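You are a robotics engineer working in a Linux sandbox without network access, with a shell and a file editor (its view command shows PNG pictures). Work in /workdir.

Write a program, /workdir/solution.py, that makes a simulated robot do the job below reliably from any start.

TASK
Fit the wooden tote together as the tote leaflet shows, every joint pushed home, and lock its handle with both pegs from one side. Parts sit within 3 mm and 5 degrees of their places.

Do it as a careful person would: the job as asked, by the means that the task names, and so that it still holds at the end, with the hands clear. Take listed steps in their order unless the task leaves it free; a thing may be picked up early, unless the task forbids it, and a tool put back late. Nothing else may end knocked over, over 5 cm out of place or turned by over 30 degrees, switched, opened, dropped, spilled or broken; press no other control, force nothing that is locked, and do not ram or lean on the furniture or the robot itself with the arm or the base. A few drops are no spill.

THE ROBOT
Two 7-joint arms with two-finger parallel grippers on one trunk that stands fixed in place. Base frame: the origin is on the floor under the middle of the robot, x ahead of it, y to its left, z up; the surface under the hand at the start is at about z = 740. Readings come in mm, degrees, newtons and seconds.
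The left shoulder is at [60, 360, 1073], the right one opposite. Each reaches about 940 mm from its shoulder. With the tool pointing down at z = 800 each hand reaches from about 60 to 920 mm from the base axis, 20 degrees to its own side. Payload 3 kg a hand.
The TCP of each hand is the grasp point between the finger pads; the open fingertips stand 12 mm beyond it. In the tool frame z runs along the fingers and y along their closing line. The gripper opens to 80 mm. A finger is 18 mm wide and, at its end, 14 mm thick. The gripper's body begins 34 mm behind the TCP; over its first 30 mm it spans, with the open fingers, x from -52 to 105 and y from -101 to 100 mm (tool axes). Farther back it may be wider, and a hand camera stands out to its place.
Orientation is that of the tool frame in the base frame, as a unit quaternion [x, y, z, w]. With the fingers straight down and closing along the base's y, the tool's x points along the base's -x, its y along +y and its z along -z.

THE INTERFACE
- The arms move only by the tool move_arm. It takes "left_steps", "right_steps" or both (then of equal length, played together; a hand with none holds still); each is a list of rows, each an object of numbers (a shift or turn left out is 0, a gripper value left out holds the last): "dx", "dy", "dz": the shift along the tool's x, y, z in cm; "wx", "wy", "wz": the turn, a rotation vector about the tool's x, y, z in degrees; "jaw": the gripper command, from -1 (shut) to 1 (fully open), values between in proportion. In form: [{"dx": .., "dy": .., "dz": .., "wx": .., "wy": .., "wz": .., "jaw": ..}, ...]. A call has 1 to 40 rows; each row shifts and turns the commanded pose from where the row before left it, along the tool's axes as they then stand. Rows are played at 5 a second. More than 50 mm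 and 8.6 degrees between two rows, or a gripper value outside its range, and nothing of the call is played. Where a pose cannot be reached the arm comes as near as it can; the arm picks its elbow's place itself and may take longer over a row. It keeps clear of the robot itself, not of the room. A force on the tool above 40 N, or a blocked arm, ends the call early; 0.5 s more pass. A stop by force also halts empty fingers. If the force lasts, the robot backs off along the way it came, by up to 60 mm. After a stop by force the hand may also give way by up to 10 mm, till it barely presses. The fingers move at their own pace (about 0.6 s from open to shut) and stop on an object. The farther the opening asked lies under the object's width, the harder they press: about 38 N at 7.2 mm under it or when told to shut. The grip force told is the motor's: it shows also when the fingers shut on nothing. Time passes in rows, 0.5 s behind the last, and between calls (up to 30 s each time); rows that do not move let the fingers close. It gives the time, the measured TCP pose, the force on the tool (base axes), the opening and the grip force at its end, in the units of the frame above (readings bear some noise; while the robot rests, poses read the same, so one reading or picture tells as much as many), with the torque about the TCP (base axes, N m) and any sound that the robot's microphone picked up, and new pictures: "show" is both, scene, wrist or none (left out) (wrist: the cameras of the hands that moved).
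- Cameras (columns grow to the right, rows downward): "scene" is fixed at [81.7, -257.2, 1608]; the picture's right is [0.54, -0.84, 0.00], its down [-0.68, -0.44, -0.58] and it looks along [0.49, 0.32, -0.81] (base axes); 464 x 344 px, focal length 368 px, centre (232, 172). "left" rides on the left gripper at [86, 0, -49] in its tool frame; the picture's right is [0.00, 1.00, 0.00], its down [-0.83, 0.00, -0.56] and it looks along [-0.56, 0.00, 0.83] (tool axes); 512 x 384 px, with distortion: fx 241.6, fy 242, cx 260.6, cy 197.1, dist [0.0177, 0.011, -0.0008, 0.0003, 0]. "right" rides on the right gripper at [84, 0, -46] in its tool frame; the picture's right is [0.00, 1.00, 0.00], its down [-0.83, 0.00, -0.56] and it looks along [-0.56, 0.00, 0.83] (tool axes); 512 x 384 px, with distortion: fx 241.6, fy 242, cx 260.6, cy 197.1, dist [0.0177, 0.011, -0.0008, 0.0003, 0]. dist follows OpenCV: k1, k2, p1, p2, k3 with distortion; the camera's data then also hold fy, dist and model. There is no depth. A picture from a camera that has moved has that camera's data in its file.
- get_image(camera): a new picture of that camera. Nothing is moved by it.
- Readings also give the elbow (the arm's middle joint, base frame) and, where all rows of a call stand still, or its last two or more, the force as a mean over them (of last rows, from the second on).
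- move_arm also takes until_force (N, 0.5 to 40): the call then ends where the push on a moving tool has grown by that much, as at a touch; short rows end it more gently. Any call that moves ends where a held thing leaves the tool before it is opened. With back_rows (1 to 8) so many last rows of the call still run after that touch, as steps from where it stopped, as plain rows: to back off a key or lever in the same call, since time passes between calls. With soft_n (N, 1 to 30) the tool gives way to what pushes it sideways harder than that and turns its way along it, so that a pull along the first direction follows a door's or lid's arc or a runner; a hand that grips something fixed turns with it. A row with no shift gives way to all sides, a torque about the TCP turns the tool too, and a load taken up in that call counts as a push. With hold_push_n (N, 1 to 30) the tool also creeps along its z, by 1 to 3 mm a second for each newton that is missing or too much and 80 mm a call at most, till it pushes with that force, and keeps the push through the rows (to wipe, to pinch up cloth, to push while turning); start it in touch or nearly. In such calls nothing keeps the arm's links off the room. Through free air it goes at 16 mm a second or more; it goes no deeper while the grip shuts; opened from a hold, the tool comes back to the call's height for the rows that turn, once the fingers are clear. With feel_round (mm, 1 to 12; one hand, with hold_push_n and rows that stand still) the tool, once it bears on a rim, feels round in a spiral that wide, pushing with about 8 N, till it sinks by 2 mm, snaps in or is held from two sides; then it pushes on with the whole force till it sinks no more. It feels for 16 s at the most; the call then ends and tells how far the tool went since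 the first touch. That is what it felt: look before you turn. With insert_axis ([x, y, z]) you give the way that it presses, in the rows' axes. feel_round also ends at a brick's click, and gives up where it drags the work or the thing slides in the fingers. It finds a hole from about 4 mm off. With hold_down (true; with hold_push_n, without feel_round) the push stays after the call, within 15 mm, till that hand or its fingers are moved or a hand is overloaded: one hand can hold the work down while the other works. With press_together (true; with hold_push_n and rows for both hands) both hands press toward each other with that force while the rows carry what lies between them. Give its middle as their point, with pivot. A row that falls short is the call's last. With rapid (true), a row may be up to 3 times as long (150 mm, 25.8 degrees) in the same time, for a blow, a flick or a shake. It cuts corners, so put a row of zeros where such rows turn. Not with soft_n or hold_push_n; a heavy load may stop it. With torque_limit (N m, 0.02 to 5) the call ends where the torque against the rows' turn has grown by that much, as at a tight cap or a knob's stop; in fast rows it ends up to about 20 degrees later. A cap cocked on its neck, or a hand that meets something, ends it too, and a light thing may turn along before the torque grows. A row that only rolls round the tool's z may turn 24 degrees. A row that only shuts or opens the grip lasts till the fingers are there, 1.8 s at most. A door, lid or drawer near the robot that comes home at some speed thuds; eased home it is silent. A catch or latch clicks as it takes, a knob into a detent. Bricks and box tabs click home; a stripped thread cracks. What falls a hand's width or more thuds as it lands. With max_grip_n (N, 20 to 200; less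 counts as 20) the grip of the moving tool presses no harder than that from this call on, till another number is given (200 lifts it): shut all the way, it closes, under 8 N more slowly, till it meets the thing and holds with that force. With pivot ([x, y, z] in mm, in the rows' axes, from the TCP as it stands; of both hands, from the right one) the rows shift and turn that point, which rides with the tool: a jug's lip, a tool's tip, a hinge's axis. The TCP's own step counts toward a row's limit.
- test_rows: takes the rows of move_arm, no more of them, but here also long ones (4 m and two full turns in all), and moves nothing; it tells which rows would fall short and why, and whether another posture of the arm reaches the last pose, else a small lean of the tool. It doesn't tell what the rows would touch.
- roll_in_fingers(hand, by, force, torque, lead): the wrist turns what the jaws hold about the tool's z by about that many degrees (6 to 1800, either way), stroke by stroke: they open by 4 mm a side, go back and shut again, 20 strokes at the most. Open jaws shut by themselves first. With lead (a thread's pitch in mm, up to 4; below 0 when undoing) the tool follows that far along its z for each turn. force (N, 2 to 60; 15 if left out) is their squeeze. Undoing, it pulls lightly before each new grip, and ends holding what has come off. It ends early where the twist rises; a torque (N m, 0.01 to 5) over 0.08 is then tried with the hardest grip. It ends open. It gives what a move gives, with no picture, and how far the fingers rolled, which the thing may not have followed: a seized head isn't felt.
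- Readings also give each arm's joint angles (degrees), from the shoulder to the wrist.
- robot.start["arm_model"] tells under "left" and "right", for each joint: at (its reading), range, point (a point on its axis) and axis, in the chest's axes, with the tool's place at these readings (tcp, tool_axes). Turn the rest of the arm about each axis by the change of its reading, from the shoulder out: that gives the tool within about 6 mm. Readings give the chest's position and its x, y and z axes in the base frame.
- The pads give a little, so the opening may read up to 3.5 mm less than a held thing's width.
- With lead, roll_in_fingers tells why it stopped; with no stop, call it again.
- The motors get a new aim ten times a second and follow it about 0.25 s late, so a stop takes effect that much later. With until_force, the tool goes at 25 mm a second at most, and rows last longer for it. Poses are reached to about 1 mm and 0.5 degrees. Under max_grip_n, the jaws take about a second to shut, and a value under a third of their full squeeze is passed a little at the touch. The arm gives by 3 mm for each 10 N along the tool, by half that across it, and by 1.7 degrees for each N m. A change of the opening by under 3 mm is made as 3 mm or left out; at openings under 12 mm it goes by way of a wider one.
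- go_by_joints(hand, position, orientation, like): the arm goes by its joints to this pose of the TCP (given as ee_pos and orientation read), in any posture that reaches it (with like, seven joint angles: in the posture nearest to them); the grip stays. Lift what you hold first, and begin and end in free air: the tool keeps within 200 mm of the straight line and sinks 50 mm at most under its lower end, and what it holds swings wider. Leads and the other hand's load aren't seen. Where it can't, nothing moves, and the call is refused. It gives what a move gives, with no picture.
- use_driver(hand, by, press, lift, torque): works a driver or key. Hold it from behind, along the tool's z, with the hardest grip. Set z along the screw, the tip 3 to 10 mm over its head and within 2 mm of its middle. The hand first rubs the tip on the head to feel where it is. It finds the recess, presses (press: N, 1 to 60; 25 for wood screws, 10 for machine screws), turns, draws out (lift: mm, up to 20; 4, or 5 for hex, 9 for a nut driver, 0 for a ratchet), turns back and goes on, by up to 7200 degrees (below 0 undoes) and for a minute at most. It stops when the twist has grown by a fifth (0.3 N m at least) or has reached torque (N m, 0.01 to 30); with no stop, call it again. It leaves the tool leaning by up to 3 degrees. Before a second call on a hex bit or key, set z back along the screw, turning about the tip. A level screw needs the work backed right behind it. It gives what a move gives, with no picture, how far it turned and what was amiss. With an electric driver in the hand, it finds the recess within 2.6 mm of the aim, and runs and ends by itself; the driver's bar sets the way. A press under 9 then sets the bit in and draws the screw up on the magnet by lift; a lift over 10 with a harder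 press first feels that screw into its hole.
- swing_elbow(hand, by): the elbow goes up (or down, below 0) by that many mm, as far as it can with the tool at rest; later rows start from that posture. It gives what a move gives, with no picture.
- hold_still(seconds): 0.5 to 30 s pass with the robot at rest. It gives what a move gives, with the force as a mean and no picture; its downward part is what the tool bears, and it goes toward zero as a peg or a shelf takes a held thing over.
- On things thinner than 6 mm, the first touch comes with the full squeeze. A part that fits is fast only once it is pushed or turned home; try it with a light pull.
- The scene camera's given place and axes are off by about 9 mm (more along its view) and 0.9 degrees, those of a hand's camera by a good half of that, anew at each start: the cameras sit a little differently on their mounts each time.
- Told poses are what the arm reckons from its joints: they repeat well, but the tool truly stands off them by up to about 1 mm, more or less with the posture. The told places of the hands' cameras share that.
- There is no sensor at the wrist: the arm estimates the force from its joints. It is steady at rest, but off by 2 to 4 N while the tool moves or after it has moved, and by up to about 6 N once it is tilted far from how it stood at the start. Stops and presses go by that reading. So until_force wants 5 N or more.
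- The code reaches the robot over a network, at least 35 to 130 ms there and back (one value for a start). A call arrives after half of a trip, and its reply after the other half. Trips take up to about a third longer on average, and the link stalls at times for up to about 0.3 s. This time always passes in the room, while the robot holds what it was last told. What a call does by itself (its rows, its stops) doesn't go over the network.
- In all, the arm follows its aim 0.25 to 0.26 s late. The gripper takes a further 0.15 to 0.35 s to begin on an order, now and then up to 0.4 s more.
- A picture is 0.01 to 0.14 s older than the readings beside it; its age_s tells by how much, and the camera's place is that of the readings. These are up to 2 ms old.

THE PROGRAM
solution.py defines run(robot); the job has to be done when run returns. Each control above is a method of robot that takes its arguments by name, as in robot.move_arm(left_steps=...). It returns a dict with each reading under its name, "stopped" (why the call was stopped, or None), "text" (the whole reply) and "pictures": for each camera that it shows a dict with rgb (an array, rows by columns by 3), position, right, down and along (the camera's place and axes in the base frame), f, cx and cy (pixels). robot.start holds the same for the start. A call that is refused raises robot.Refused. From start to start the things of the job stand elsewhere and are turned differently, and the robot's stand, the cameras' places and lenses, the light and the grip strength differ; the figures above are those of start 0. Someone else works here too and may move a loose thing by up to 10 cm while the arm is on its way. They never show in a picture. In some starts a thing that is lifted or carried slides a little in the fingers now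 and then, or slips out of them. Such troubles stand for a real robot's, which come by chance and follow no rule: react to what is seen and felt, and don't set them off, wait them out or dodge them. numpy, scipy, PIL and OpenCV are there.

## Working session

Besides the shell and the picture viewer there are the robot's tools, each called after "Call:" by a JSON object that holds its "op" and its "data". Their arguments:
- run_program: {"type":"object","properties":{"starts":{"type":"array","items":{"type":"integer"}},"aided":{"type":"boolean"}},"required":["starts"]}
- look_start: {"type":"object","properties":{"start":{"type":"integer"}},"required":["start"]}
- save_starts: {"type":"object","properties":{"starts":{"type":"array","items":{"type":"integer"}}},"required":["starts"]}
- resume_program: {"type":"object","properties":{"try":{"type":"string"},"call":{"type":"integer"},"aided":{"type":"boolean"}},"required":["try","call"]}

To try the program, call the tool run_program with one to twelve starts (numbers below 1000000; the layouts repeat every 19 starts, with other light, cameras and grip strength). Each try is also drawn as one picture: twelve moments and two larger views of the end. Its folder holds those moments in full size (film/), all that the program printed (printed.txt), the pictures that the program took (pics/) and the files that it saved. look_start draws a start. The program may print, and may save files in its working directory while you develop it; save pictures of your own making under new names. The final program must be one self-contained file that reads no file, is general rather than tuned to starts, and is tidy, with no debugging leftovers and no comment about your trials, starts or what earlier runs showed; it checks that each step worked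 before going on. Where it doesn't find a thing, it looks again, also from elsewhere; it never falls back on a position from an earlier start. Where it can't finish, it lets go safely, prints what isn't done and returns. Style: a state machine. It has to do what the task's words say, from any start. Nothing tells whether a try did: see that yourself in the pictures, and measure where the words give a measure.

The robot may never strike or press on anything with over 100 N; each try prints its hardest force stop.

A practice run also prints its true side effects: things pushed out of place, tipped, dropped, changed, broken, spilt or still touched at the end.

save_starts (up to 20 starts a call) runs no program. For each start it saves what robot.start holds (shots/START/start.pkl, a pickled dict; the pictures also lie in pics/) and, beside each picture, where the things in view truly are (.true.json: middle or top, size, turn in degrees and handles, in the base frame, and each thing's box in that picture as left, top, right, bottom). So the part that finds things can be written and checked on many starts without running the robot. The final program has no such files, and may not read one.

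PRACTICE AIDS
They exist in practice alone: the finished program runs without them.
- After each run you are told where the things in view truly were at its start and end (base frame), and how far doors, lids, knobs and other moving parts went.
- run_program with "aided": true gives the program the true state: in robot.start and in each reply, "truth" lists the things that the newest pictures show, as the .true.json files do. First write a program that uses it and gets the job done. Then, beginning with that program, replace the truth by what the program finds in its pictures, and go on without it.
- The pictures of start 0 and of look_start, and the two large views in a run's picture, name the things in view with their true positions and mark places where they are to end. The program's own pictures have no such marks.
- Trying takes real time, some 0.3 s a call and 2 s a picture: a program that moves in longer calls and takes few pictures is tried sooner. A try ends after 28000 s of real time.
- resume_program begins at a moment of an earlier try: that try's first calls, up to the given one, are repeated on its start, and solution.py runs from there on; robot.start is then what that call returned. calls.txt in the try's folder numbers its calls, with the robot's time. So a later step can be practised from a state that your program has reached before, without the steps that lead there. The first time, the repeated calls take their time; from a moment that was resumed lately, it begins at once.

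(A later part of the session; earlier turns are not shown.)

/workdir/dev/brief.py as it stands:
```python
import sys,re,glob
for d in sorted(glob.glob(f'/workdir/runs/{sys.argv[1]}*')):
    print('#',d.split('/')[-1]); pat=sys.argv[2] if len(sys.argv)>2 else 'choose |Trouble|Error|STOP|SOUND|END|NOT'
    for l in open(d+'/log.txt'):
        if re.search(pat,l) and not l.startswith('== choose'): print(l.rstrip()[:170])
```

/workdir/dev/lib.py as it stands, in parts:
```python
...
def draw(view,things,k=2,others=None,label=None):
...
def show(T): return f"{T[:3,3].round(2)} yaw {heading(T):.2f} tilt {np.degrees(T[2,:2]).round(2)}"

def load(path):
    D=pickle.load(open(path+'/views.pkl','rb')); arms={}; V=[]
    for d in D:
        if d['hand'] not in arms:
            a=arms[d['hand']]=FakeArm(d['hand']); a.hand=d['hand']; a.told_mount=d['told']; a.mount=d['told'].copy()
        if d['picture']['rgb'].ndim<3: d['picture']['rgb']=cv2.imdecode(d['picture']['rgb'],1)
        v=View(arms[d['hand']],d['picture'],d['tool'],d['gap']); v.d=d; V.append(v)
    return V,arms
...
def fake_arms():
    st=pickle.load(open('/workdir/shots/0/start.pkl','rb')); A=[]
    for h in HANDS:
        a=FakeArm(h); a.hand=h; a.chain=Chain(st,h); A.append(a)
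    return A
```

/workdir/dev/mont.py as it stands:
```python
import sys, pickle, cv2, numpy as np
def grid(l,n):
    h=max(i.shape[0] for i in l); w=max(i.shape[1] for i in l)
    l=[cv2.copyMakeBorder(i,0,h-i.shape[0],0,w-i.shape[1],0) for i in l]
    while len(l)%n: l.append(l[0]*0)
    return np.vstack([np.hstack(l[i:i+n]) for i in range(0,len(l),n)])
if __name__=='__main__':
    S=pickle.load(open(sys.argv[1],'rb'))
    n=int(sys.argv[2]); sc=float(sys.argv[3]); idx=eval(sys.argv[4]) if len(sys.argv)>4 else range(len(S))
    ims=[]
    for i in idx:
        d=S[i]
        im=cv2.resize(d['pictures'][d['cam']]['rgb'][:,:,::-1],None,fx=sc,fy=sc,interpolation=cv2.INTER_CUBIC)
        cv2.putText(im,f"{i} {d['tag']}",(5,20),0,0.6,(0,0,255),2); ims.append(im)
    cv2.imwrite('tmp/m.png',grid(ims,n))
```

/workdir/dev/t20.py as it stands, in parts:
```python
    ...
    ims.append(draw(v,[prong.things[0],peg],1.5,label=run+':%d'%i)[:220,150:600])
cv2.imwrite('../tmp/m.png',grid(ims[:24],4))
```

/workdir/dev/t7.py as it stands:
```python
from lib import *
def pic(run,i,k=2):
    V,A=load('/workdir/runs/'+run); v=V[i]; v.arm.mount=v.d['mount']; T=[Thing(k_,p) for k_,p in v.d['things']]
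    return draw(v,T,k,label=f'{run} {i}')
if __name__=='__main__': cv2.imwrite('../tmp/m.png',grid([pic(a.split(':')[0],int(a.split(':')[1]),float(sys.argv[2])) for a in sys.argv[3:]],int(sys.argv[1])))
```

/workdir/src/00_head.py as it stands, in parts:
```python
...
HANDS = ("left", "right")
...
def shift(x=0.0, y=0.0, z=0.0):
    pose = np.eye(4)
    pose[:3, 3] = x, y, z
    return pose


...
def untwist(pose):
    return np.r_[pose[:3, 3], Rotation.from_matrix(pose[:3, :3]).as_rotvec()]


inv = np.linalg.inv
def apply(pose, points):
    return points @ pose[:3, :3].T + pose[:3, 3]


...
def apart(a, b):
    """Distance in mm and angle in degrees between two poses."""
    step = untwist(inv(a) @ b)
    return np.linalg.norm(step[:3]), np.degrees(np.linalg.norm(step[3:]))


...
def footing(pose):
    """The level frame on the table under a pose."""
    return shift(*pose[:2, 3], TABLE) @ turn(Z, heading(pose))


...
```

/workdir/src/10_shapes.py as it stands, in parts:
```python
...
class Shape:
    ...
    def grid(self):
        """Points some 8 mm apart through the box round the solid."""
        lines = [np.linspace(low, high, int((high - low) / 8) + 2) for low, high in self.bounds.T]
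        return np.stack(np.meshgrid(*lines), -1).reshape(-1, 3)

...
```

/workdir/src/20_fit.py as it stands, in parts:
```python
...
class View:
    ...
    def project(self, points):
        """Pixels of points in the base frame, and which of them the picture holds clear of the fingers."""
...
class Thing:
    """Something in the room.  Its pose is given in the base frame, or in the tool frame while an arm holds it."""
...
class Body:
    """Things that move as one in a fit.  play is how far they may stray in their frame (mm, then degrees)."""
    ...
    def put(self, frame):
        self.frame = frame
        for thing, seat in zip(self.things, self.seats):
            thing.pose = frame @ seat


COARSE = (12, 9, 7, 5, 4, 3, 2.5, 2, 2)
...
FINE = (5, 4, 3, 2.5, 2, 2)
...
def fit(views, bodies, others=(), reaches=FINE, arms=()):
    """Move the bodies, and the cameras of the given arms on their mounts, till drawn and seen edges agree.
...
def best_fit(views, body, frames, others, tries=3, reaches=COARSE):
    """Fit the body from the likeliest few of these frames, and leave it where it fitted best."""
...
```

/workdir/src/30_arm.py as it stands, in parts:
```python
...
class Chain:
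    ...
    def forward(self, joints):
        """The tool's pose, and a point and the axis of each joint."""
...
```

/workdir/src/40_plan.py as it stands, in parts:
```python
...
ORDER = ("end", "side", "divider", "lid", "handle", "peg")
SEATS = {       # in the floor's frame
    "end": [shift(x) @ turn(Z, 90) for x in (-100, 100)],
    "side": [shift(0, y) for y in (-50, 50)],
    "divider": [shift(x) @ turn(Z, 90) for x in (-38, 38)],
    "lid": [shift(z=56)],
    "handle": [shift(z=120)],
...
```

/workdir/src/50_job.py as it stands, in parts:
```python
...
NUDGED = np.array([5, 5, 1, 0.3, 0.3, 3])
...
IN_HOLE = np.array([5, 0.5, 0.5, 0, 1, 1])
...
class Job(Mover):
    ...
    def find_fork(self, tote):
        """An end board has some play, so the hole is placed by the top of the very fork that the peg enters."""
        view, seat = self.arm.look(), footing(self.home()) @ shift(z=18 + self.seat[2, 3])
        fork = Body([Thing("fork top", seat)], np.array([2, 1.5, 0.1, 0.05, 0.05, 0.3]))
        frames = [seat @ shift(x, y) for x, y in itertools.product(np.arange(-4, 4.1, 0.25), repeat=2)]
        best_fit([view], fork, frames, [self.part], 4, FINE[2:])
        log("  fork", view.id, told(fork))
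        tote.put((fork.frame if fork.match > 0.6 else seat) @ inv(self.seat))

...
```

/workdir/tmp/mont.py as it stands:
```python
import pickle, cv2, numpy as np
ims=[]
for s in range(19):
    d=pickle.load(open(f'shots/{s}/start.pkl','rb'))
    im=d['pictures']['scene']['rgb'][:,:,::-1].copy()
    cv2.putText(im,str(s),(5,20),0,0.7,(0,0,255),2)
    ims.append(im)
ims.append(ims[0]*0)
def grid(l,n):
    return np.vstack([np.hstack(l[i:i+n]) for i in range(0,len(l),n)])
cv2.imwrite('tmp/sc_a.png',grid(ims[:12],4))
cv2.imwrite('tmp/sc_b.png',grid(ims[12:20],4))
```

Call:
{"op": "run_program", "data": {"starts": [52,53,55,58], "aided": true}}

```text
start 52: the program ran to its end; ended at 654 s after 425 calls; force stops 0; side effects: tote end1 is still touched; picture: runs/042_start52/film.png
truly, at the start (base frame, mm): tote floor middle [528.0, 81.0, 749.0], turned 147.0 degrees; tote end middle [596.0, 419.0, 819.0], turned -25.0 degrees; tote side middle [649.0, -163.0, 788.0], turned -88.0 degrees; tote divider middle [551.0, 325.0, 788.0], turned -25.0 degrees; locking peg middle [536.0, -133.0, 760.0], turned 57.0 degrees; tote end middle [573.0, 372.0, 819.0], turned -25.0 degrees; tote side middle [701.0, -162.0, 788.0], turned -88.0 degrees; tote divider middle [530.0, 280.0, 788.0], turned -25.0 degrees; locking peg middle [509.0, -174.0, 760.0], turned 57.0 degrees; tote lid middle [739.0, 274.0, 756.0], turned -4.0 degrees; tote handle middle [815.0, -31.0, 755.0], turned -92.0 degrees; peg rest middle [525.0, -155.0, 750.0], turned -123.0 degrees; wing nut middle [559.0, -430.0, 752.0], turned 110.0 degrees; round spacer middle [632.0, -435.0, 750.0], turned 90.0 degrees; wing nut middle [559.0, -505.0, 752.0], turned 110.0 degrees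; long board stand middle [563.0, 349.0, 758.0], turned -115.0 degrees
truly, at the end (base frame, mm): tote floor middle [528.0, 83.0, 749.0], turned 147.0 degrees; tote end middle [613.0, 28.0, 817.0], turned -123.0 degrees; tote side middle [556.0, 124.0, 786.0], turned 147.0 degrees; tote divider middle [560.0, 62.0, 786.0], turned 57.0 degrees; locking peg middle [536.0, -133.0, 760.0], turned 57.0 degrees; tote end middle [445.0, 138.0, 817.0], turned 57.0 degrees; tote side middle [501.0, 41.0, 786.0], turned 147.0 degrees; tote divider middle [497.0, 103.0, 786.0], turned 57.0 degrees; locking peg middle [509.0, -174.0, 760.0], turned 57.0 degrees; tote lid middle [529.0, 82.0, 824.0], turned -33.0 degrees; tote handle middle [815.0, -31.0, 755.0], turned -92.0 degrees; tote leaflet middle [951.0, 109.0, 873.0], turned -90.0 degrees; short board stand middle [675.0, -162.0, 758.0], turned 2.0 degrees; peg rest middle [525.0, -155.0, 750.0], turned -123.0 degrees; round spacer middle [772.0, -435.0, 750.0], turned 90.0 degrees; round spacer middle [702.0, -435.0, 750.0], turned 90.0 degrees

start 53: the program ran to its end; ended at 768 s after 505 calls; force stops 0; side effects: none; picture: runs/042_start53/film.png
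truly, at the start (base frame, mm): tote floor middle [700.0, 171.0, 749.0], turned -90.0 degrees; tote end middle [648.0, 501.0, 819.0], turned -33.0 degrees; tote side middle [705.0, -154.0, 788.0], turned -93.0 degrees; tote divider middle [592.0, 413.0, 788.0], turned -33.0 degrees; locking peg middle [597.0, -109.0, 760.0], turned 79.0 degrees; tote end middle [620.0, 457.0, 819.0], turned -33.0 degrees; tote side middle [757.0, -156.0, 788.0], turned -93.0 degrees; tote divider middle [565.0, 371.0, 788.0], turned -33.0 degrees; locking peg middle [587.0, -157.0, 760.0], turned 79.0 degrees; tote lid middle [832.0, 240.0, 756.0], turned 0.0 degrees; tote handle middle [503.0, 61.0, 755.0], turned -88.0 degrees; peg rest middle [595.0, -133.0, 750.0], turned -101.0 degrees; wing nut middle [609.0, -380.0, 752.0], turned 110.0 degrees; long board stand middle [607.0, 436.0, 758.0], turned -123.0 degrees; wing nut middle [609.0, -455.0, 752.0], turned 110.0 degrees; round spacer middle [682.0, -385.0, 750.0], turned 90.0 degrees
truly, at the end (base frame, mm): tote floor middle [627.0, 143.0, 749.0], turned -83.0 degrees; tote end middle [616.0, 243.0, 817.0], turned 7.0 degrees; tote side middle [578.0, 137.0, 786.0], turned -83.0 degrees; tote divider middle [623.0, 181.0, 786.0], turned 7.0 degrees; locking peg middle [633.0, 43.0, 877.0], turned 97.0 degrees; tote end middle [640.0, 44.0, 817.0], turned 7.0 degrees; tote side middle [677.0, 149.0, 786.0], turned -83.0 degrees; tote divider middle [632.0, 105.0, 786.0], turned -173.0 degrees; locking peg middle [609.0, 242.0, 877.0], turned 97.0 degrees; tote lid middle [628.0, 144.0, 824.0], turned 97.0 degrees; tote handle middle [628.0, 144.0, 878.0], turned -83.0 degrees

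start 55: the program ran to its end; ended at 700 s after 485 calls; force stops 0; side effects: none; picture: runs/042_start55/film.png
truly, at the start (base frame, mm): tote floor middle [527.0, 168.0, 749.0], turned 97.0 degrees; tote end middle [610.0, 504.0, 819.0], turned -23.0 degrees; tote side middle [658.0, -144.0, 788.0], turned -87.0 degrees; tote divider middle [570.0, 408.0, 788.0], turned -23.0 degrees; locking peg middle [464.0, -51.0, 760.0], turned 59.0 degrees; tote end middle [590.0, 456.0, 819.0], turned -23.0 degrees; tote side middle [710.0, -142.0, 788.0], turned -87.0 degrees; tote divider middle [551.0, 362.0, 788.0], turned -23.0 degrees; locking peg middle [439.0, -93.0, 760.0], turned 59.0 degrees; tote lid middle [754.0, 235.0, 756.0], turned -6.0 degrees; tote handle middle [781.0, -115.0, 755.0], turned -83.0 degrees; wing nut middle [559.0, -380.0, 752.0], turned 110.0 degrees; round spacer middle [632.0, -385.0, 750.0], turned 90.0 degrees; wing nut middle [559.0, -455.0, 752.0], turned 110.0 degrees; round spacer middle [632.0, -455.0, 750.0], turned 90.0 degrees; round spacer middle [702.0, -385.0, 750.0], turned 90.0 degrees
truly, at the end (base frame, mm): tote floor middle [550.0, 178.0, 749.0], turned 94.0 degrees; tote end middle [557.0, 78.0, 817.0], turned -176.0 degrees; tote side middle [500.0, 174.0, 786.0], turned -86.0 degrees; tote divider middle [547.0, 216.0, 786.0], turned 4.0 degrees; locking peg middle [551.0, 77.0, 878.0], turned 93.0 degrees; tote end middle [543.0, 278.0, 817.0], turned -176.0 degrees; tote side middle [600.0, 181.0, 786.0], turned -86.0 degrees; tote divider middle [552.0, 140.0, 786.0], turned -176.0 degrees; locking peg middle [535.0, 277.0, 878.0], turned 94.0 degrees; tote lid middle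 [550.0, 178.0, 824.0], turned -86.0 degrees; tote handle middle [550.0, 177.0, 878.0], turned -86.0 degrees; wing nut middle [559.0, -455.0, 752.0], turned 110.0 degrees; wing nut middle [559.0, -380.0, 752.0], turned 110.0 degrees

start 58: the program ran to its end; ended at 1090 s after 763 calls; force stops 0; side effects: none; picture: runs/042_start58/film.png
truly, at the start (base frame, mm): tote floor middle [518.0, 208.0, 749.0], turned 64.0 degrees; tote end middle [528.0, 658.0, 819.0], turned 6.0 degrees; tote side middle [645.0, -42.0, 788.0], turned -88.0 degrees; tote divider middle [538.0, 554.0, 788.0], turned 6.0 degrees; locking peg middle [478.0, 4.0, 760.0], turned 88.0 degrees; tote end middle [533.0, 606.0, 819.0], turned 6.0 degrees; tote side middle [697.0, -40.0, 788.0], turned -88.0 degrees; tote divider middle [543.0, 504.0, 788.0], turned 6.0 degrees; locking peg middle [476.0, -45.0, 760.0], turned 88.0 degrees; tote lid middle [749.0, 299.0, 756.0], turned -45.0 degrees; tote handle middle [800.0, -78.0, 755.0], turned 84.0 degrees; round spacer middle [632.0, -285.0, 750.0], turned 90.0 degrees; round spacer middle [632.0, -355.0, 750.0], turned 90.0 degrees; round spacer middle [702.0, -285.0, 750.0], turned 90.0 degrees; wing nut middle [559.0, -280.0, 752.0], turned 110.0 degrees; wing nut middle [559.0, -355.0, 752.0], turned 110.0 degrees
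truly, at the end (base frame, mm): tote floor middle [519.0, 209.0, 749.0], turned 65.0 degrees; tote end middle [562.0, 299.0, 817.0], turned 155.0 degrees; tote side middle [564.0, 188.0, 786.0], turned -115.0 degrees; tote divider middle [502.0, 175.0, 786.0], turned -25.0 degrees; locking peg middle [390.0, 380.0, 747.0], turned 68.0 degrees; tote end middle [477.0, 119.0, 817.0], turned -25.0 degrees; tote side middle [474.0, 231.0, 786.0], turned -115.0 degrees; tote divider middle [535.0, 243.0, 786.0], turned -25.0 degrees; locking peg middle [470.0, 122.0, 877.0], turned 65.0 degrees; tote lid middle [519.0, 209.0, 824.0], turned -115.0 degrees; tote handle middle [520.0, 210.0, 878.0], turned 65.0 degrees; short board stand middle [673.0, -41.0, 758.0], turned 3.0 degrees; peg rest middle [482.0, -27.0, 750.0], turned -89.0 degrees; round spacer middle [632.0, -285.0, 750.0], turned 90.0 degrees; round spacer middle [702.0, -285.0, 750.0], turned 90.0 degrees; round spacer middle [772.0, -285.0, 750.0], turned 90.0 degrees
```

```bash
cd /workdir; python dev/brief.py 042 'choose |Trouble|Error|STOP|END|NOT|drag|rehears|lies|fork|hold|seated.*TRUE|REFUSED|press '
```

```text
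# 042_start52
rehearsal {'end': 0.0, 'side': 1.5, 'divider': 7.1, 'lid': 0.0, 'handle': 100.0, 'peg': 8.4}
choose end left 0.0 ((0, 0, 113), -90, 0, 0, 0) 0
choose end left 0.0 ((0, 0, 113), -90, 0, 0, 0) 0
choose side right 1.5 ((0, 0, 42), 0, 0, 0, 0) 0
choose side right 1.0 ((0, 0, 42), 0, 0, 0, 0) 0
choose divider left 7.1 ((62, 0, 49), 0, 10, 0, 0) 23
choose divider left 5.3 ((26, 0, 49), 0, 45, 0, 0) 10
choose lid left 0.0 ((0, 0, 22), 225, 0, 0, 0) 0
== drag t=397.9 real=469
drag handle left [-12.5   21.65   0.  ]
    STOP left stopped in row 3 (left hand): the arm was blocked (forearm on something outside); the commanded pose is now the measured one
Trouble: the fingers met something on their way down
== drag t=443.0 real=512
drag handle left [-12.5   21.65   0.  ]
    STOP left stopped in row 3 (left hand): the arm was blocked (forearm on something outside); the commanded pose is now the measured one
Trouble: the fingers met something on their way down
== drag t=492.0 real=563
drag handle left [-12.5   21.65   0.  ]
    STOP left stopped in row 3 (left hand): the arm was blocked (forearm on something outside); the commanded pose is now the measured one
Trouble: the fingers met something on their way down
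== drag t=542.3 real=608
drag handle left [-12.5   21.65   0.  ]
    STOP left stopped in row 2 (left hand): the arm was blocked (forearm on something outside); the commanded pose is now the measured one
Trouble: the fingers met something on their way down
== drag t=590.2 real=653
drag handle left [-12.5   21.65   0.  ]
    STOP left stopped in row 3 (left hand): the arm was blocked (forearm on something outside); the commanded pose is now the measured one
Trouble: the fingers met something on their way down
== drag t=638.6 real=698
drag handle left [-12.5   21.65   0.  ]
    STOP left stopped in row 3 (left hand): the arm was blocked (forearm on something outside); the commanded pose is now the measured one
Trouble: the fingers met something on their way down
END 653.9
# 042_start53
rehearsal {'end': 0.0, 'side': 100.0, 'divider': 7.1, 'lid': 2.2, 'handle': 0.0, 'peg': 5.8}
== drag t=30.4 real=174
drag floor left [-51.96 -30.     0.  ]
  dragged [ 3.9  2.9 14.8]
  lies m 1.00/122 [ 1.5 -1.   0.1 -0.   0.   4.8] true-est [ 0.6  1.  -0.1]
rehearsal {'end': 0.0, 'side': 100.0, 'divider': 8.5, 'lid': 0.2, 'handle': 3.9, 'peg': 5.0}
== drag t=87.4 real=296
drag floor left [-25.   0.   0.]
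  dragged [ 3.8 -0.7 12.3]
  lies m 0.97/340 [-0.8 -2.5  0.   0.   0.   1.5] true-est [-0.1  0.  -0.2]
rehearsal {'end': 0.0, 'side': 3.1, 'divider': 8.6, 'lid': 0.2, 'handle': 4.3, 'peg': 5.0}
choose end left 0.0 ((0, 0, 113), -90, 0, 0, 0) 0
choose end left 0.0 ((0, 0, 113), -90, 0, 0, 0) 0
choose side right 1.5 ((0, 0, 42), 0, 0, 0, 0) 0
choose side right 2.7 ((-16, 0, 42), 0, 0, 0, 0) 0
choose divider left 7.0 ((30, 0, 49), 0, 40, 0, 0) 14
choose divider left 7.3 ((-36, 0, 49), 180, 35, 0, 0) 23
== press t=447.7 real=687
  press left
    STOP left stopped in row 6 (left hand): the force on the tool changed by as much as was asked; the commanded pose now lies on the row's line, as far along as th
choose lid left 0.2 ((0, 0, 22), 195, 15, 0, 0) 0
choose handle left 4.3 ((-70, 0, 7), 180, 20, 0, 0) 0
choose peg right 5.0 ((-12.0, 0, 0), 180, 0, 0, 0) 0
  hold 2.4 [620.77 189.44 908.6 ] yaw 66.85 tilt [-37.14  -0.16]
  fork 75 m 0.41/66 [-1.  -2.5  0.  -0.   0.   0. ]
  seated 78 m 1.00/38 [ 0. -0.  0.  0. -0.  0.] true-est [ 0.9 -0.5 -2.1] short -0.5 TRUE short 0 end [ 0.3 -0.5 -0.8]
choose peg left 4.5 ((-12.0, 0, 0), 180, 0, 0, 0) 0
  hold 2.6 [634.97  94.71 907.67] yaw -53.53 tilt [-46.99   0.31]
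  fork 83 m 0.97/68 [-0.9 -0.   0.  -0.  -0.   0.1]
  seated 85 m 0.92/37 [-0.  0.  0. -0.  0.  0.] true-est [ 1.6  0.2 -1.5] short 0.4 TRUE short 1 end [ 1.   0.2 -0.4]
END 767.8
# 042_start55
rehearsal {'end': 0.0, 'side': 1.5, 'divider': 7.0, 'lid': 0.0, 'handle': 4.3, 'peg': 100.0}
== drag t=29.5 real=171
drag floor left [21.65 12.5   0.  ]
  dragged [-5.9 -6.1 14.3]
  lies m 0.97/337 [ 2.8 -0.8 -0.1  0.  -0.  -3.3] true-est [ 0.4 -0.5  0.2]
rehearsal {'end': 0.0, 'side': 1.5, 'divider': 9.1, 'lid': 0.0, 'handle': 4.4, 'peg': 5.5}
choose end left 0.0 ((0, 0, 113), 90, 0, 0, 0) 0
choose end left 0.0 ((0, 0, 113), 90, 0, 0, 0) 0
choose side right 1.5 ((0, 0, 42), 180, 0, 0, 0) 0
choose side right 1.0 ((0, 0, 42), 180, 0, 0, 0) 0
choose divider left 7.0 ((30, 0, 49), 0, 40, 0, 0) 14
choose divider left 7.4 ((-26, 0, 49), 180, 45, 0, 0) 10
choose lid left 0.0 ((0, 0, 22), 225, 0, 0, 0) 0
choose handle right 4.4 ((-70, 0, 7), 180, 0, 10, 0) 0
choose peg left 5.4 ((-12.0, 0, 0), 180, 0, 0, 0) 0
  hold 2.6 [551.72 131.63 908.01] yaw -56.06 tilt [-37.     0.37]
  fork 72 m 0.81/54 [-0.7  0.4  0.  -0.  -0.   0.1]
  seated 75 m 1.00/38 [ 0. -0. -0.  0. -0. -0.] true-est [ 0.1  0.5 -0.2] short 0.9 TRUE short 3 end [ 0.9  0.8 -0.2]
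choose peg right 5.2 ((-12.0, 0, 0), 180, 0, 10, 0) 0
  hold 2.6 [548.17 226.14 909.27] yaw 63.88 tilt [-46.66  -0.2 ]
  fork 80 m 0.95/64 [-0.3 -0.2  0.   0.  -0.   0.1]
  seated 83 m 0.97/39 [ 0.  0.  0. -0. -0.  0.] true-est [ 0.4 -0.3 -0.9] short -1.2 TRUE short -0 end [ 0.  -0.3 -1.2]
END 700.1
# 042_start58
rehearsal {'end': 0.5, 'side': 1.5, 'divider': 6.9, 'lid': 0.0, 'handle': 5.2, 'peg': 10.9}
choose end left 0.0 ((0, 0, 113), -90, 0, 0, 0) 0
choose end left 0.5 ((0, 0, 113), 90, -15, 0, 0) 0
choose side right 1.5 ((0, 0, 42), 0, 0, 0, 0) 0
choose side right 1.0 ((0, 0, 42), 0, 0, 0, 0) 0
choose divider left 6.9 ((30, 0, 49), 0, 40, 0, 0) 14
choose divider left 4.9 ((26, 0, 49), 0, 45, 0, 0) 10
choose lid left 0.0 ((0, 0, 22), 135, 0, 0, 0) 0
choose handle right 5.2 ((0, 0, 7), 0, 0, 14, 10) 0
== press t=534.3 real=833
  press right
    STOP right stopped in row 5 (right hand): the force on the tool changed by as much as was asked; the commanded pose now lies on the row's line, as far along as t
choose peg right 4.8 ((-12.0, 0, 0), 180, 0, 0, 0) 0
  hold 2.4 [540.66 251.95 907.4 ] yaw 34.39 tilt [-46.89   0.06]
  fork 89 m 0.96/74 [-0.5  0.1  0.  -0.  -0.   0. ]
  seated 91 m 0.92/42 [ 0.  0.  0.  0.  0. -0.] true-est [ 0.   0.2 -1.1] short -0.3 TRUE short 2 end [ 0.6 -0.  -0.3]
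choose peg left 9.5 ((-16.285714285714285, 0, 0), 180, 30, 10, 0) 0
  hold 0.6 [504.81 189.84 908.51] yaw -55.19 tilt [-19.36  -0.13]
  fork 96 m 0.76/213 [ 0.5  2.1  0.  -0.  -0.  -0.1]
  seated 99 m 0.52/43 [-0. -0.  0. -0. -0.  0.] true-est [ -84.9 -181.1   -1.3] short 1.2 TRUE short 184 end [-0.2 -0.4 -0.2]
Trouble: the peg is not seen in its joint
Trouble: the peg is not found
Trouble: the peg is not found
Trouble: the peg is not found
Trouble: the peg is not found
Trouble: the peg is not found
END 1090.2
```

```bash
cd /workdir; sed -n '/choose peg/,/== search/p' runs/042_start58/log.txt | cut -c1-140 | grep -vE '^     \[.*\] -?[01]\.[0-9]$' | head -70; sed -n '/choose peg/,/== check/p' runs/042_start55/log.txt | cut -c1-140 | grep -vE '^     \[.*\] -?[01]\.[0-9]$' | head -24; ls runs/042_start52/film
```

```text
choose peg right 4.8 ((-12.0, 0, 0), 180, 0, 0, 0) 0
== fetch t=547.8 real=847
  see peg 85 m 0.94/116 [ 0.9  0.4  0.3 -0.   1.3 -0.1] true-est [ 0.7 -0.6 -0.1]
  see peg 86 m 0.92/230 [ 0.   0.1 -0.4  0.  -0.4 -0.1] true-est [ 0.6 -0.6  0.1]
  gap 16.7 [-2.2  1.3  1.1]
  in hand 87 m 0.87/103 [-0.8 -0.1 -0.4 -0.  -0.4  0.3] 16.7
  stand m 0.76/104 [ 0.3  1.2 -0.4 -0.  -0.1 -0.6]
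== bring t=566.5 real=865
== align t=570.4 real=870
  in hand 88 m 0.83/103 [-0.8 -0.   0.  -0.  -0.1  0.2] 16.7
  tote m 0.84/288 [-0.2  0.2  0.1  0.1  0.   0. ] true-est [ 0.3  0.3 -0.1]
  hold 2.4 [540.66 251.95 907.4 ] yaw 34.39 tilt [-46.89   0.06]
  bears 10.3 [-5.7  2.9 31.1] 0.9
  fork 89 m 0.96/74 [-0.5  0.1  0.  -0.  -0.   0. ]
  in hand 90 m 0.82/103 [-0.9 -0.1  0.3 -0.  -0.   0.1] 16.7
  askew [ 0.9  -0.74  0.21  0.21 -0.08 -0.04]
    from [ 0.   -0.19 67.29]
== pin t=595.0 real=915
     [ 0.  0. -3.] [-0.31  0.47 -1.87] [ 1.6 -0.6  2.2] 2.2
     [ 0.  0. -5.] [-0.21  0.38 -2.14] [ 1.1 -0.2  4.3] 4.9
     [ 0.  0. -7.] [-0.11  0.64 -2.85] [ 3.5 -1.9  7.4] 7.7
== release t=630.2 real=1012
== check t=641.5 real=1026
  tote m 0.84/609 [-0.2  1.5  0.2  0.1 -0.   0.1] true-est [-0.5  0.5 -0.2]
  seated 91 m 0.92/42 [ 0.  0.  0.  0.  0. -0.] true-est [ 0.   0.2 -1.1] short -0.3 TRUE short 2 end [ 0.6 -0.  -0.3]
== choose t=642.6 real=1027
choose peg left 9.5 ((-16.285714285714285, 0, 0), 180, 30, 10, 0) 0
== fetch t=642.6 real=1028
  see peg 92 m 0.90/116 [ 1.2  2.6 -0.   0.  -2.9 -1. ] true-est [ 0.5 -0.3 -1.5]
  see peg 93 m 0.84/231 [-0.1  0.1 -0.5  0.  -0.9 -0. ] true-est [ 0.5 -0.4 -1.3]
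  gap 16.7 [-2.6  2.1  4.3]
  in hand 94 m 0.58/103 [  5.7  -0.9  -4.2   0.1 -19.6  -0.5] 16.7
  stand m 0.35/101 [ 2.2  2.4 -0.  -0.  -0.   3.2]
== bring t=663.2 real=1045
== align t=671.6 real=1054
  in hand 95 m 0.30/67 [-11.1  -0.   10.3  -0.  -35.    0. ] 16.7
  tote m 0.79/867 [-0.1  0.1  1.2  0.3 -0.   0.2] true-est [-0.7  0.5 -1.2]
  hold 0.6 [504.81 189.84 908.51] yaw -55.19 tilt [-19.36  -0.13]
  bears 16.3 [-8.4 -3.  27.5] 0.8
  fork 96 m 0.76/213 [ 0.5  2.1  0.  -0.  -0.  -0.1]
  in hand 97 m 0.49/79 [-31.2  -0.   15.9  -0.  -57.7   0.1] 16.7
  askew [ 12.51  -0.4  -16.73   0.33  22.72   0.1 ]
  in hand 98 m 0.47/83 [-29.2   1.   14.   -0.2 -49.9   0.3] 16.7
  askew [ 0.17 -1.09  5.84  0.   -8.02 -0.15]
    from [ 0.14 -0.31 67.19]
== pin t=705.2 real=1108
== release t=740.1 real=1166
    SOUND heard: thud
== check t=750.3 real=1174
  tote m 0.75/480 [ 1.5  0.4  0.5 -0.4 -0.2 -0.1] true-est [ 0.1  0.  -0.5]
  seated 99 m 0.52/43 [-0. -0.  0. -0. -0.  0.] true-est [ -84.9 -181.1   -1.3] short 1.2 TRUE short 184 end [-0.2 -0.4 -0.2]
Trouble: the peg is not seen in its joint
== recover t=751.2 real=1175
== search t=755.5 real=1177
choose peg left 5.4 ((-12.0, 0, 0), 180, 0, 0, 0) 0
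== fetch t=491.9 real=677
  see peg 68 m 0.88/118 [ 0.3 -1.2  0.2  0.   1.  -0.2] true-est [ 1.2 -0.  -0.5]
  see peg 69 m 0.86/232 [ 0.2  0.1 -0.6 -0.  -0.6 -0. ] true-est [ 1.  -0.  -0.2]
  gap 16.8 [ 0.6 -0.1  0.6]
  in hand 70 m 0.89/102 [ 0.1  0.5 -1.1 -0.  -0.8 -0. ] 16.8
  stand m 0.92/91 [-0.4 -0.9 -0.3  0.   0.  -0.2]
== bring t=515.8 real=697
== align t=521.5 real=704
  in hand 71 m 0.84/102 [ 0.1  0.5 -1.2 -0.  -0.9  0. ] 16.8
  tote m 0.86/260 [ 0.9 -0.2  0.  -0.4  0.  -0. ] true-est [ 0.3 -0.1 -0. ]
  hold 2.6 [551.72 131.63 908.01] yaw -56.06 tilt [-37.     0.37]
  bears 14.8 [-6.7 -4.2 30.2] 2.3
  fork 72 m 0.81/54 [-0.7  0.4  0.  -0.  -0.   0.1]
  in hand 73 m 0.80/102 [ 0.1  0.5 -1.1 -0.  -0.9  0. ] 16.8
  askew [-0.53  0.04  0.2  -0.49 -0.12 -0.09]
  in hand 74 m 0.78/102 [ 0.1  0.5 -1.1 -0.  -0.9  0. ] 16.8
  askew [ 0.88  0.04  0.01  0.01 -0.25 -0.04]
    from [ 0.58  0.08 66.76]
== pin t=551.0 real=771
     [ 0.  0. 59.] [ 0.98  0.38 61.43] [-0.6  1.   4.3] 4.5
     [ 0.  0. 57.] [ 0.78  0.76 59.89] [-0.5  1.1  6.1] 5.8
     [ 0.   0.  -5.5] [ 1.38 -0.13 -3.93] [0.  0.4 3.6] 3.3
     [ 0.   0.  -7.5] [ 1.88 -0.07 -4.54] [1.1 0.5 8.1] 6.8
00_0s.png
01_24s.png
02_74s.png
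03_108s.png
04_135s.png
05_169s.png
06_211s.png
07_262s.png
08_322s.png
09_441s.png
10_547s.png
11_654s.png
```

View /workdir/runs/042_start52/film.png

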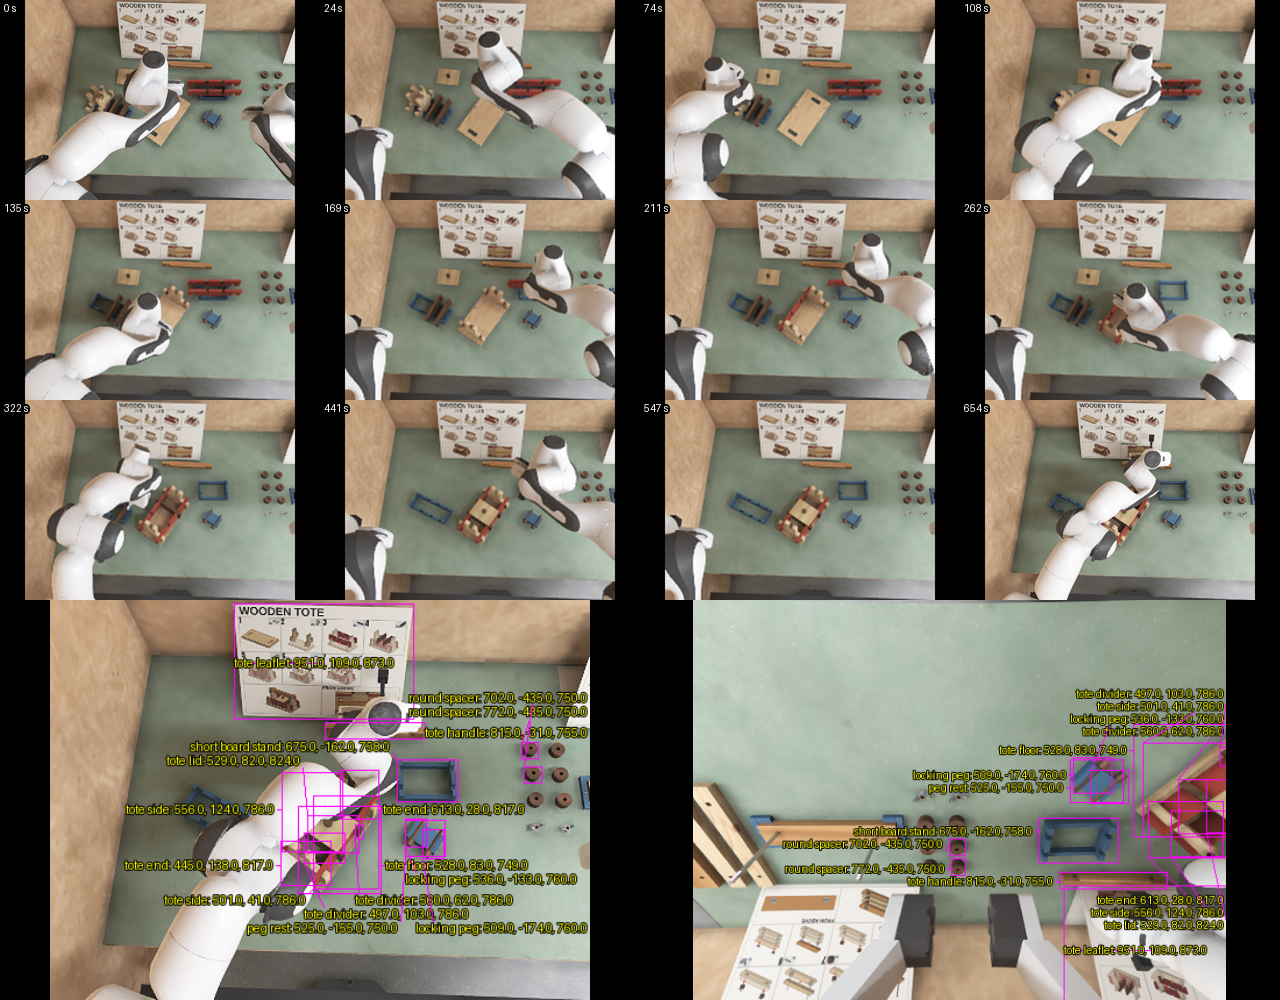

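```bash
cd /workdir/dev; python - <<'E'
from lib import *
V,A=load('/workdir/runs/042_start52'); arms=fake_arms()
for i,v in enumerate(V):
    if 395<v.d['t']<460: 
        ch=arms[HANDS.index(v.d['hand'])].chain; print(i,v.d['t'],v.d['hand'],v.d['joints'],show(v.tool),ch.forward(v.d['joints'])[1][3])
E
python t7.py 4 0.9 042_start58:93 042_start58:94 042_start58:95 042_start58:97
```

```text
57 397.9 left [  26.9   13.1    3.8  128.6   -1.9   37.7 -136.3] [528.4  82.2 905.4] yaw 11.53 tilt [0.7  0.03] [ 192.8   286.49 1362.13]
58 407.4 left [  29.3   62.3   -1.6   61.5  -22.7   30.9 -136.4] [817.6 -31.5 854.8] yaw -2.37 tilt [28.74 -0.11] [ 338.46  206.36 1146.9 ]
59 419.1 left [ 17.4   6.5  -2.1 108.3   2.7  75.   14.2] [ 590.6  206.2 1072. ] yaw 179.81 tilt [10.03  0.28] [ 173.09  327.74 1377.65]
60 422.3 left [ -6.2  -5.   -0.3 125.3   2.9  62.8  36.9] [ 561.7  409.9 1060.4] yaw -135.23 tilt [ 4.08 -0.11] [ 114.15  366.37 1394.99]
61 426.7 left [ 17.3  10.2   2.6 110.5  -3.8  62.1 -43.4] [ 615.7  169.7 1033.7] yaw 114.86 tilt [4.03 0.13] [ 189.65  315.71 1369.42]
62 434.7 right [23.8 19.2  1.8 90.3  3.6 79.9 24.6] [ 619.   -81.1 1075.7] yaw 179.89 tilt [10.21 -0.38] [ 225.2  -284.25 1344.28]
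63 438.5 right [ 36.5  26.5   1.5  85.9  -3.6  71.5 -30.7] [ 599.5   46.2 1037.2] yaw -110.24 tilt [ 4.68 -0.43] [ 231.29 -230.48 1318.97]
64 443.0 right [ 30.5   6.2  -5.6 114.    8.5  64.9  55.8] [ 558.2 -103.3 1044.2] yaw 145.19 tilt [ 8.59 -0.54] [ 163.74 -308.17 1378.26]
65 456.4 left [  28.1   62.4    0.1   61.2  -25.1   31.3 -135.2] [817.9 -31.3 854.3] yaw -2.16 tilt [28.77 -0.03] [ 340.59  210.   1146.32]
```

View /workdir/tmp/m.png

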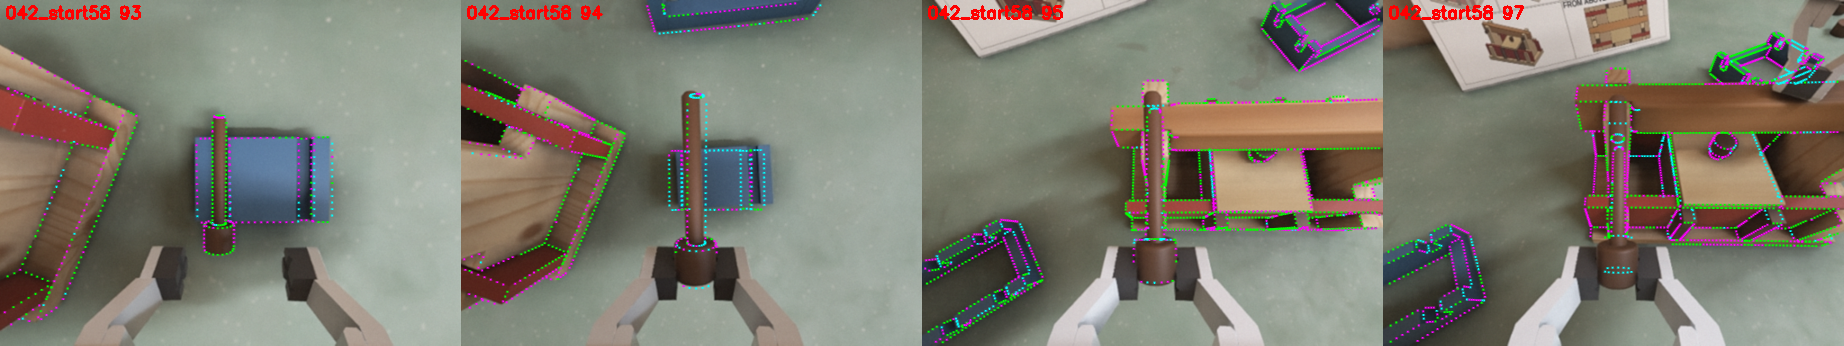

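```bash
cd /workdir/dev; cat > t21.py <<'E'
from lib import *
ims=[]
for a in sys.argv[1:]:
    run,i=a.split(':'); V,A=load('/workdir/runs/'+run)
    v=V[int(i)]; v.arm.mount=v.d['mount']; T=[Thing(k_,p) for k_,p in v.d['things']]
    peg=min((t for t in T if t.kind=='peg'),key=lambda t:apart(t.pose,v.tool)[0])
    floor=footing(T[0].pose)@shift(z=18); tote=Body([t for t in T if t.kind in ORDER[:-1]+('floor',)],NUDGED); tote.first=floor; tote.put(floor); fit([v],[tote],T,COARSE)
    seat=min((tote.frame@s for s in SEATS['peg']),key=lambda s:apart(s,peg.pose)[0]+apart(s,peg.pose)[1]); seat=footing(seat)@shift(z=138)
    fork = Body([Thing("fork top", seat)], np.array([2, 1.5, 0.1, 0.05, 0.05, 0.3]))
    frames = [seat @ shift(x, y) for x, y in itertools.product(np.arange(-4, 4.1, 0.25), repeat=2)]
    best_fit([v], fork, frames, [], 4, FINE[2:])
    tote.put(fork.frame@inv(min(SEATS['peg'],key=lambda s:apart(tote.frame@s,seat)[0])))
    peg.pose=fork.frame; b=Body([peg],IN_HOLE); best_fit([v],b,[fork.frame@shift(-d) for d in range(66)],T,4)
    tr=[np.array(x['centre'],float) for x in v.d['truth'] if x['name']=='locking peg']; te=[np.array(x['centre'],float) for x in v.d['truth'] if x['name']=='tote end']
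    f=lambda L:min((apply(inv(fork.frame),p) for p in L),key=lambda p:abs(p[1]))
    print(a,round(fork.match,2),fork.count,untwist(inv(fork.first)@fork.frame)[:3],'peg',round(b.match,2),b.count,untwist(inv(fork.frame)@peg.pose)[:3],'true',f(tr)-(24,0,0),f(te)-(30,0,-61))
    c=v.project(fork.frame[None,:3,3])[0][0]*4; x,y=int(c[0]),int(c[1])
    ims.append(draw(v,[fork.things[0],peg],4,[t for t in T if t.kind=='handle'],label=a)[max(y-400,0):max(y-400,0)+560,x-170:x+170])
cv2.imwrite('../tmp/m.png',grid(ims,6))
E
python t21.py 042_start53:78 042_start53:85 042_start55:75 042_start55:83 042_start58:91 041_start42:18
```

```text
042_start53:78 0.86 216 [ 0.11 -0.26  0.04] peg 0.88 41 [0.44 0.22 0.34] true [-0.23 -0.52 -1.05] [-0.16 -0.26 -0.05]
042_start53:85 0.97 218 [ 0.43 -0.02  0.02] peg 0.92 38 [-0.83 -0.21  0.35] true [-0.74 -0.1  -1.03] [ 0.33  0.05 -0.03]
042_start55:75 0.76 218 [-0.24 -0.03 -0.01] peg 0.97 38 [-0.64 -0.14  0.09] true [-1.96  0.43  0.01] [1.08 0.78 0.01]
042_start55:83 0.87 220 [ 0.51 -0.18  0.  ] peg 0.92 40 [0.61 0.44 0.3 ] true [-0.39 -0.14 -0.01] [-0.34  0.45 -0.01]
042_start58:91 0.88 220 [ 0.97  0.01 -0.02] peg 0.93 42 [-0.74  0.48  0.02] true [-2.31  0.53 -0.99] [-0.27 -0.08  0.01]
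041_start42:18 0.9 220 [ 1.2   0.21 -0.01] peg 0.91 35 [ 0.24 -0.09  0.01] true [-0.57 -0.86 -0.99] [-0.92 -0.6   0.01]
```

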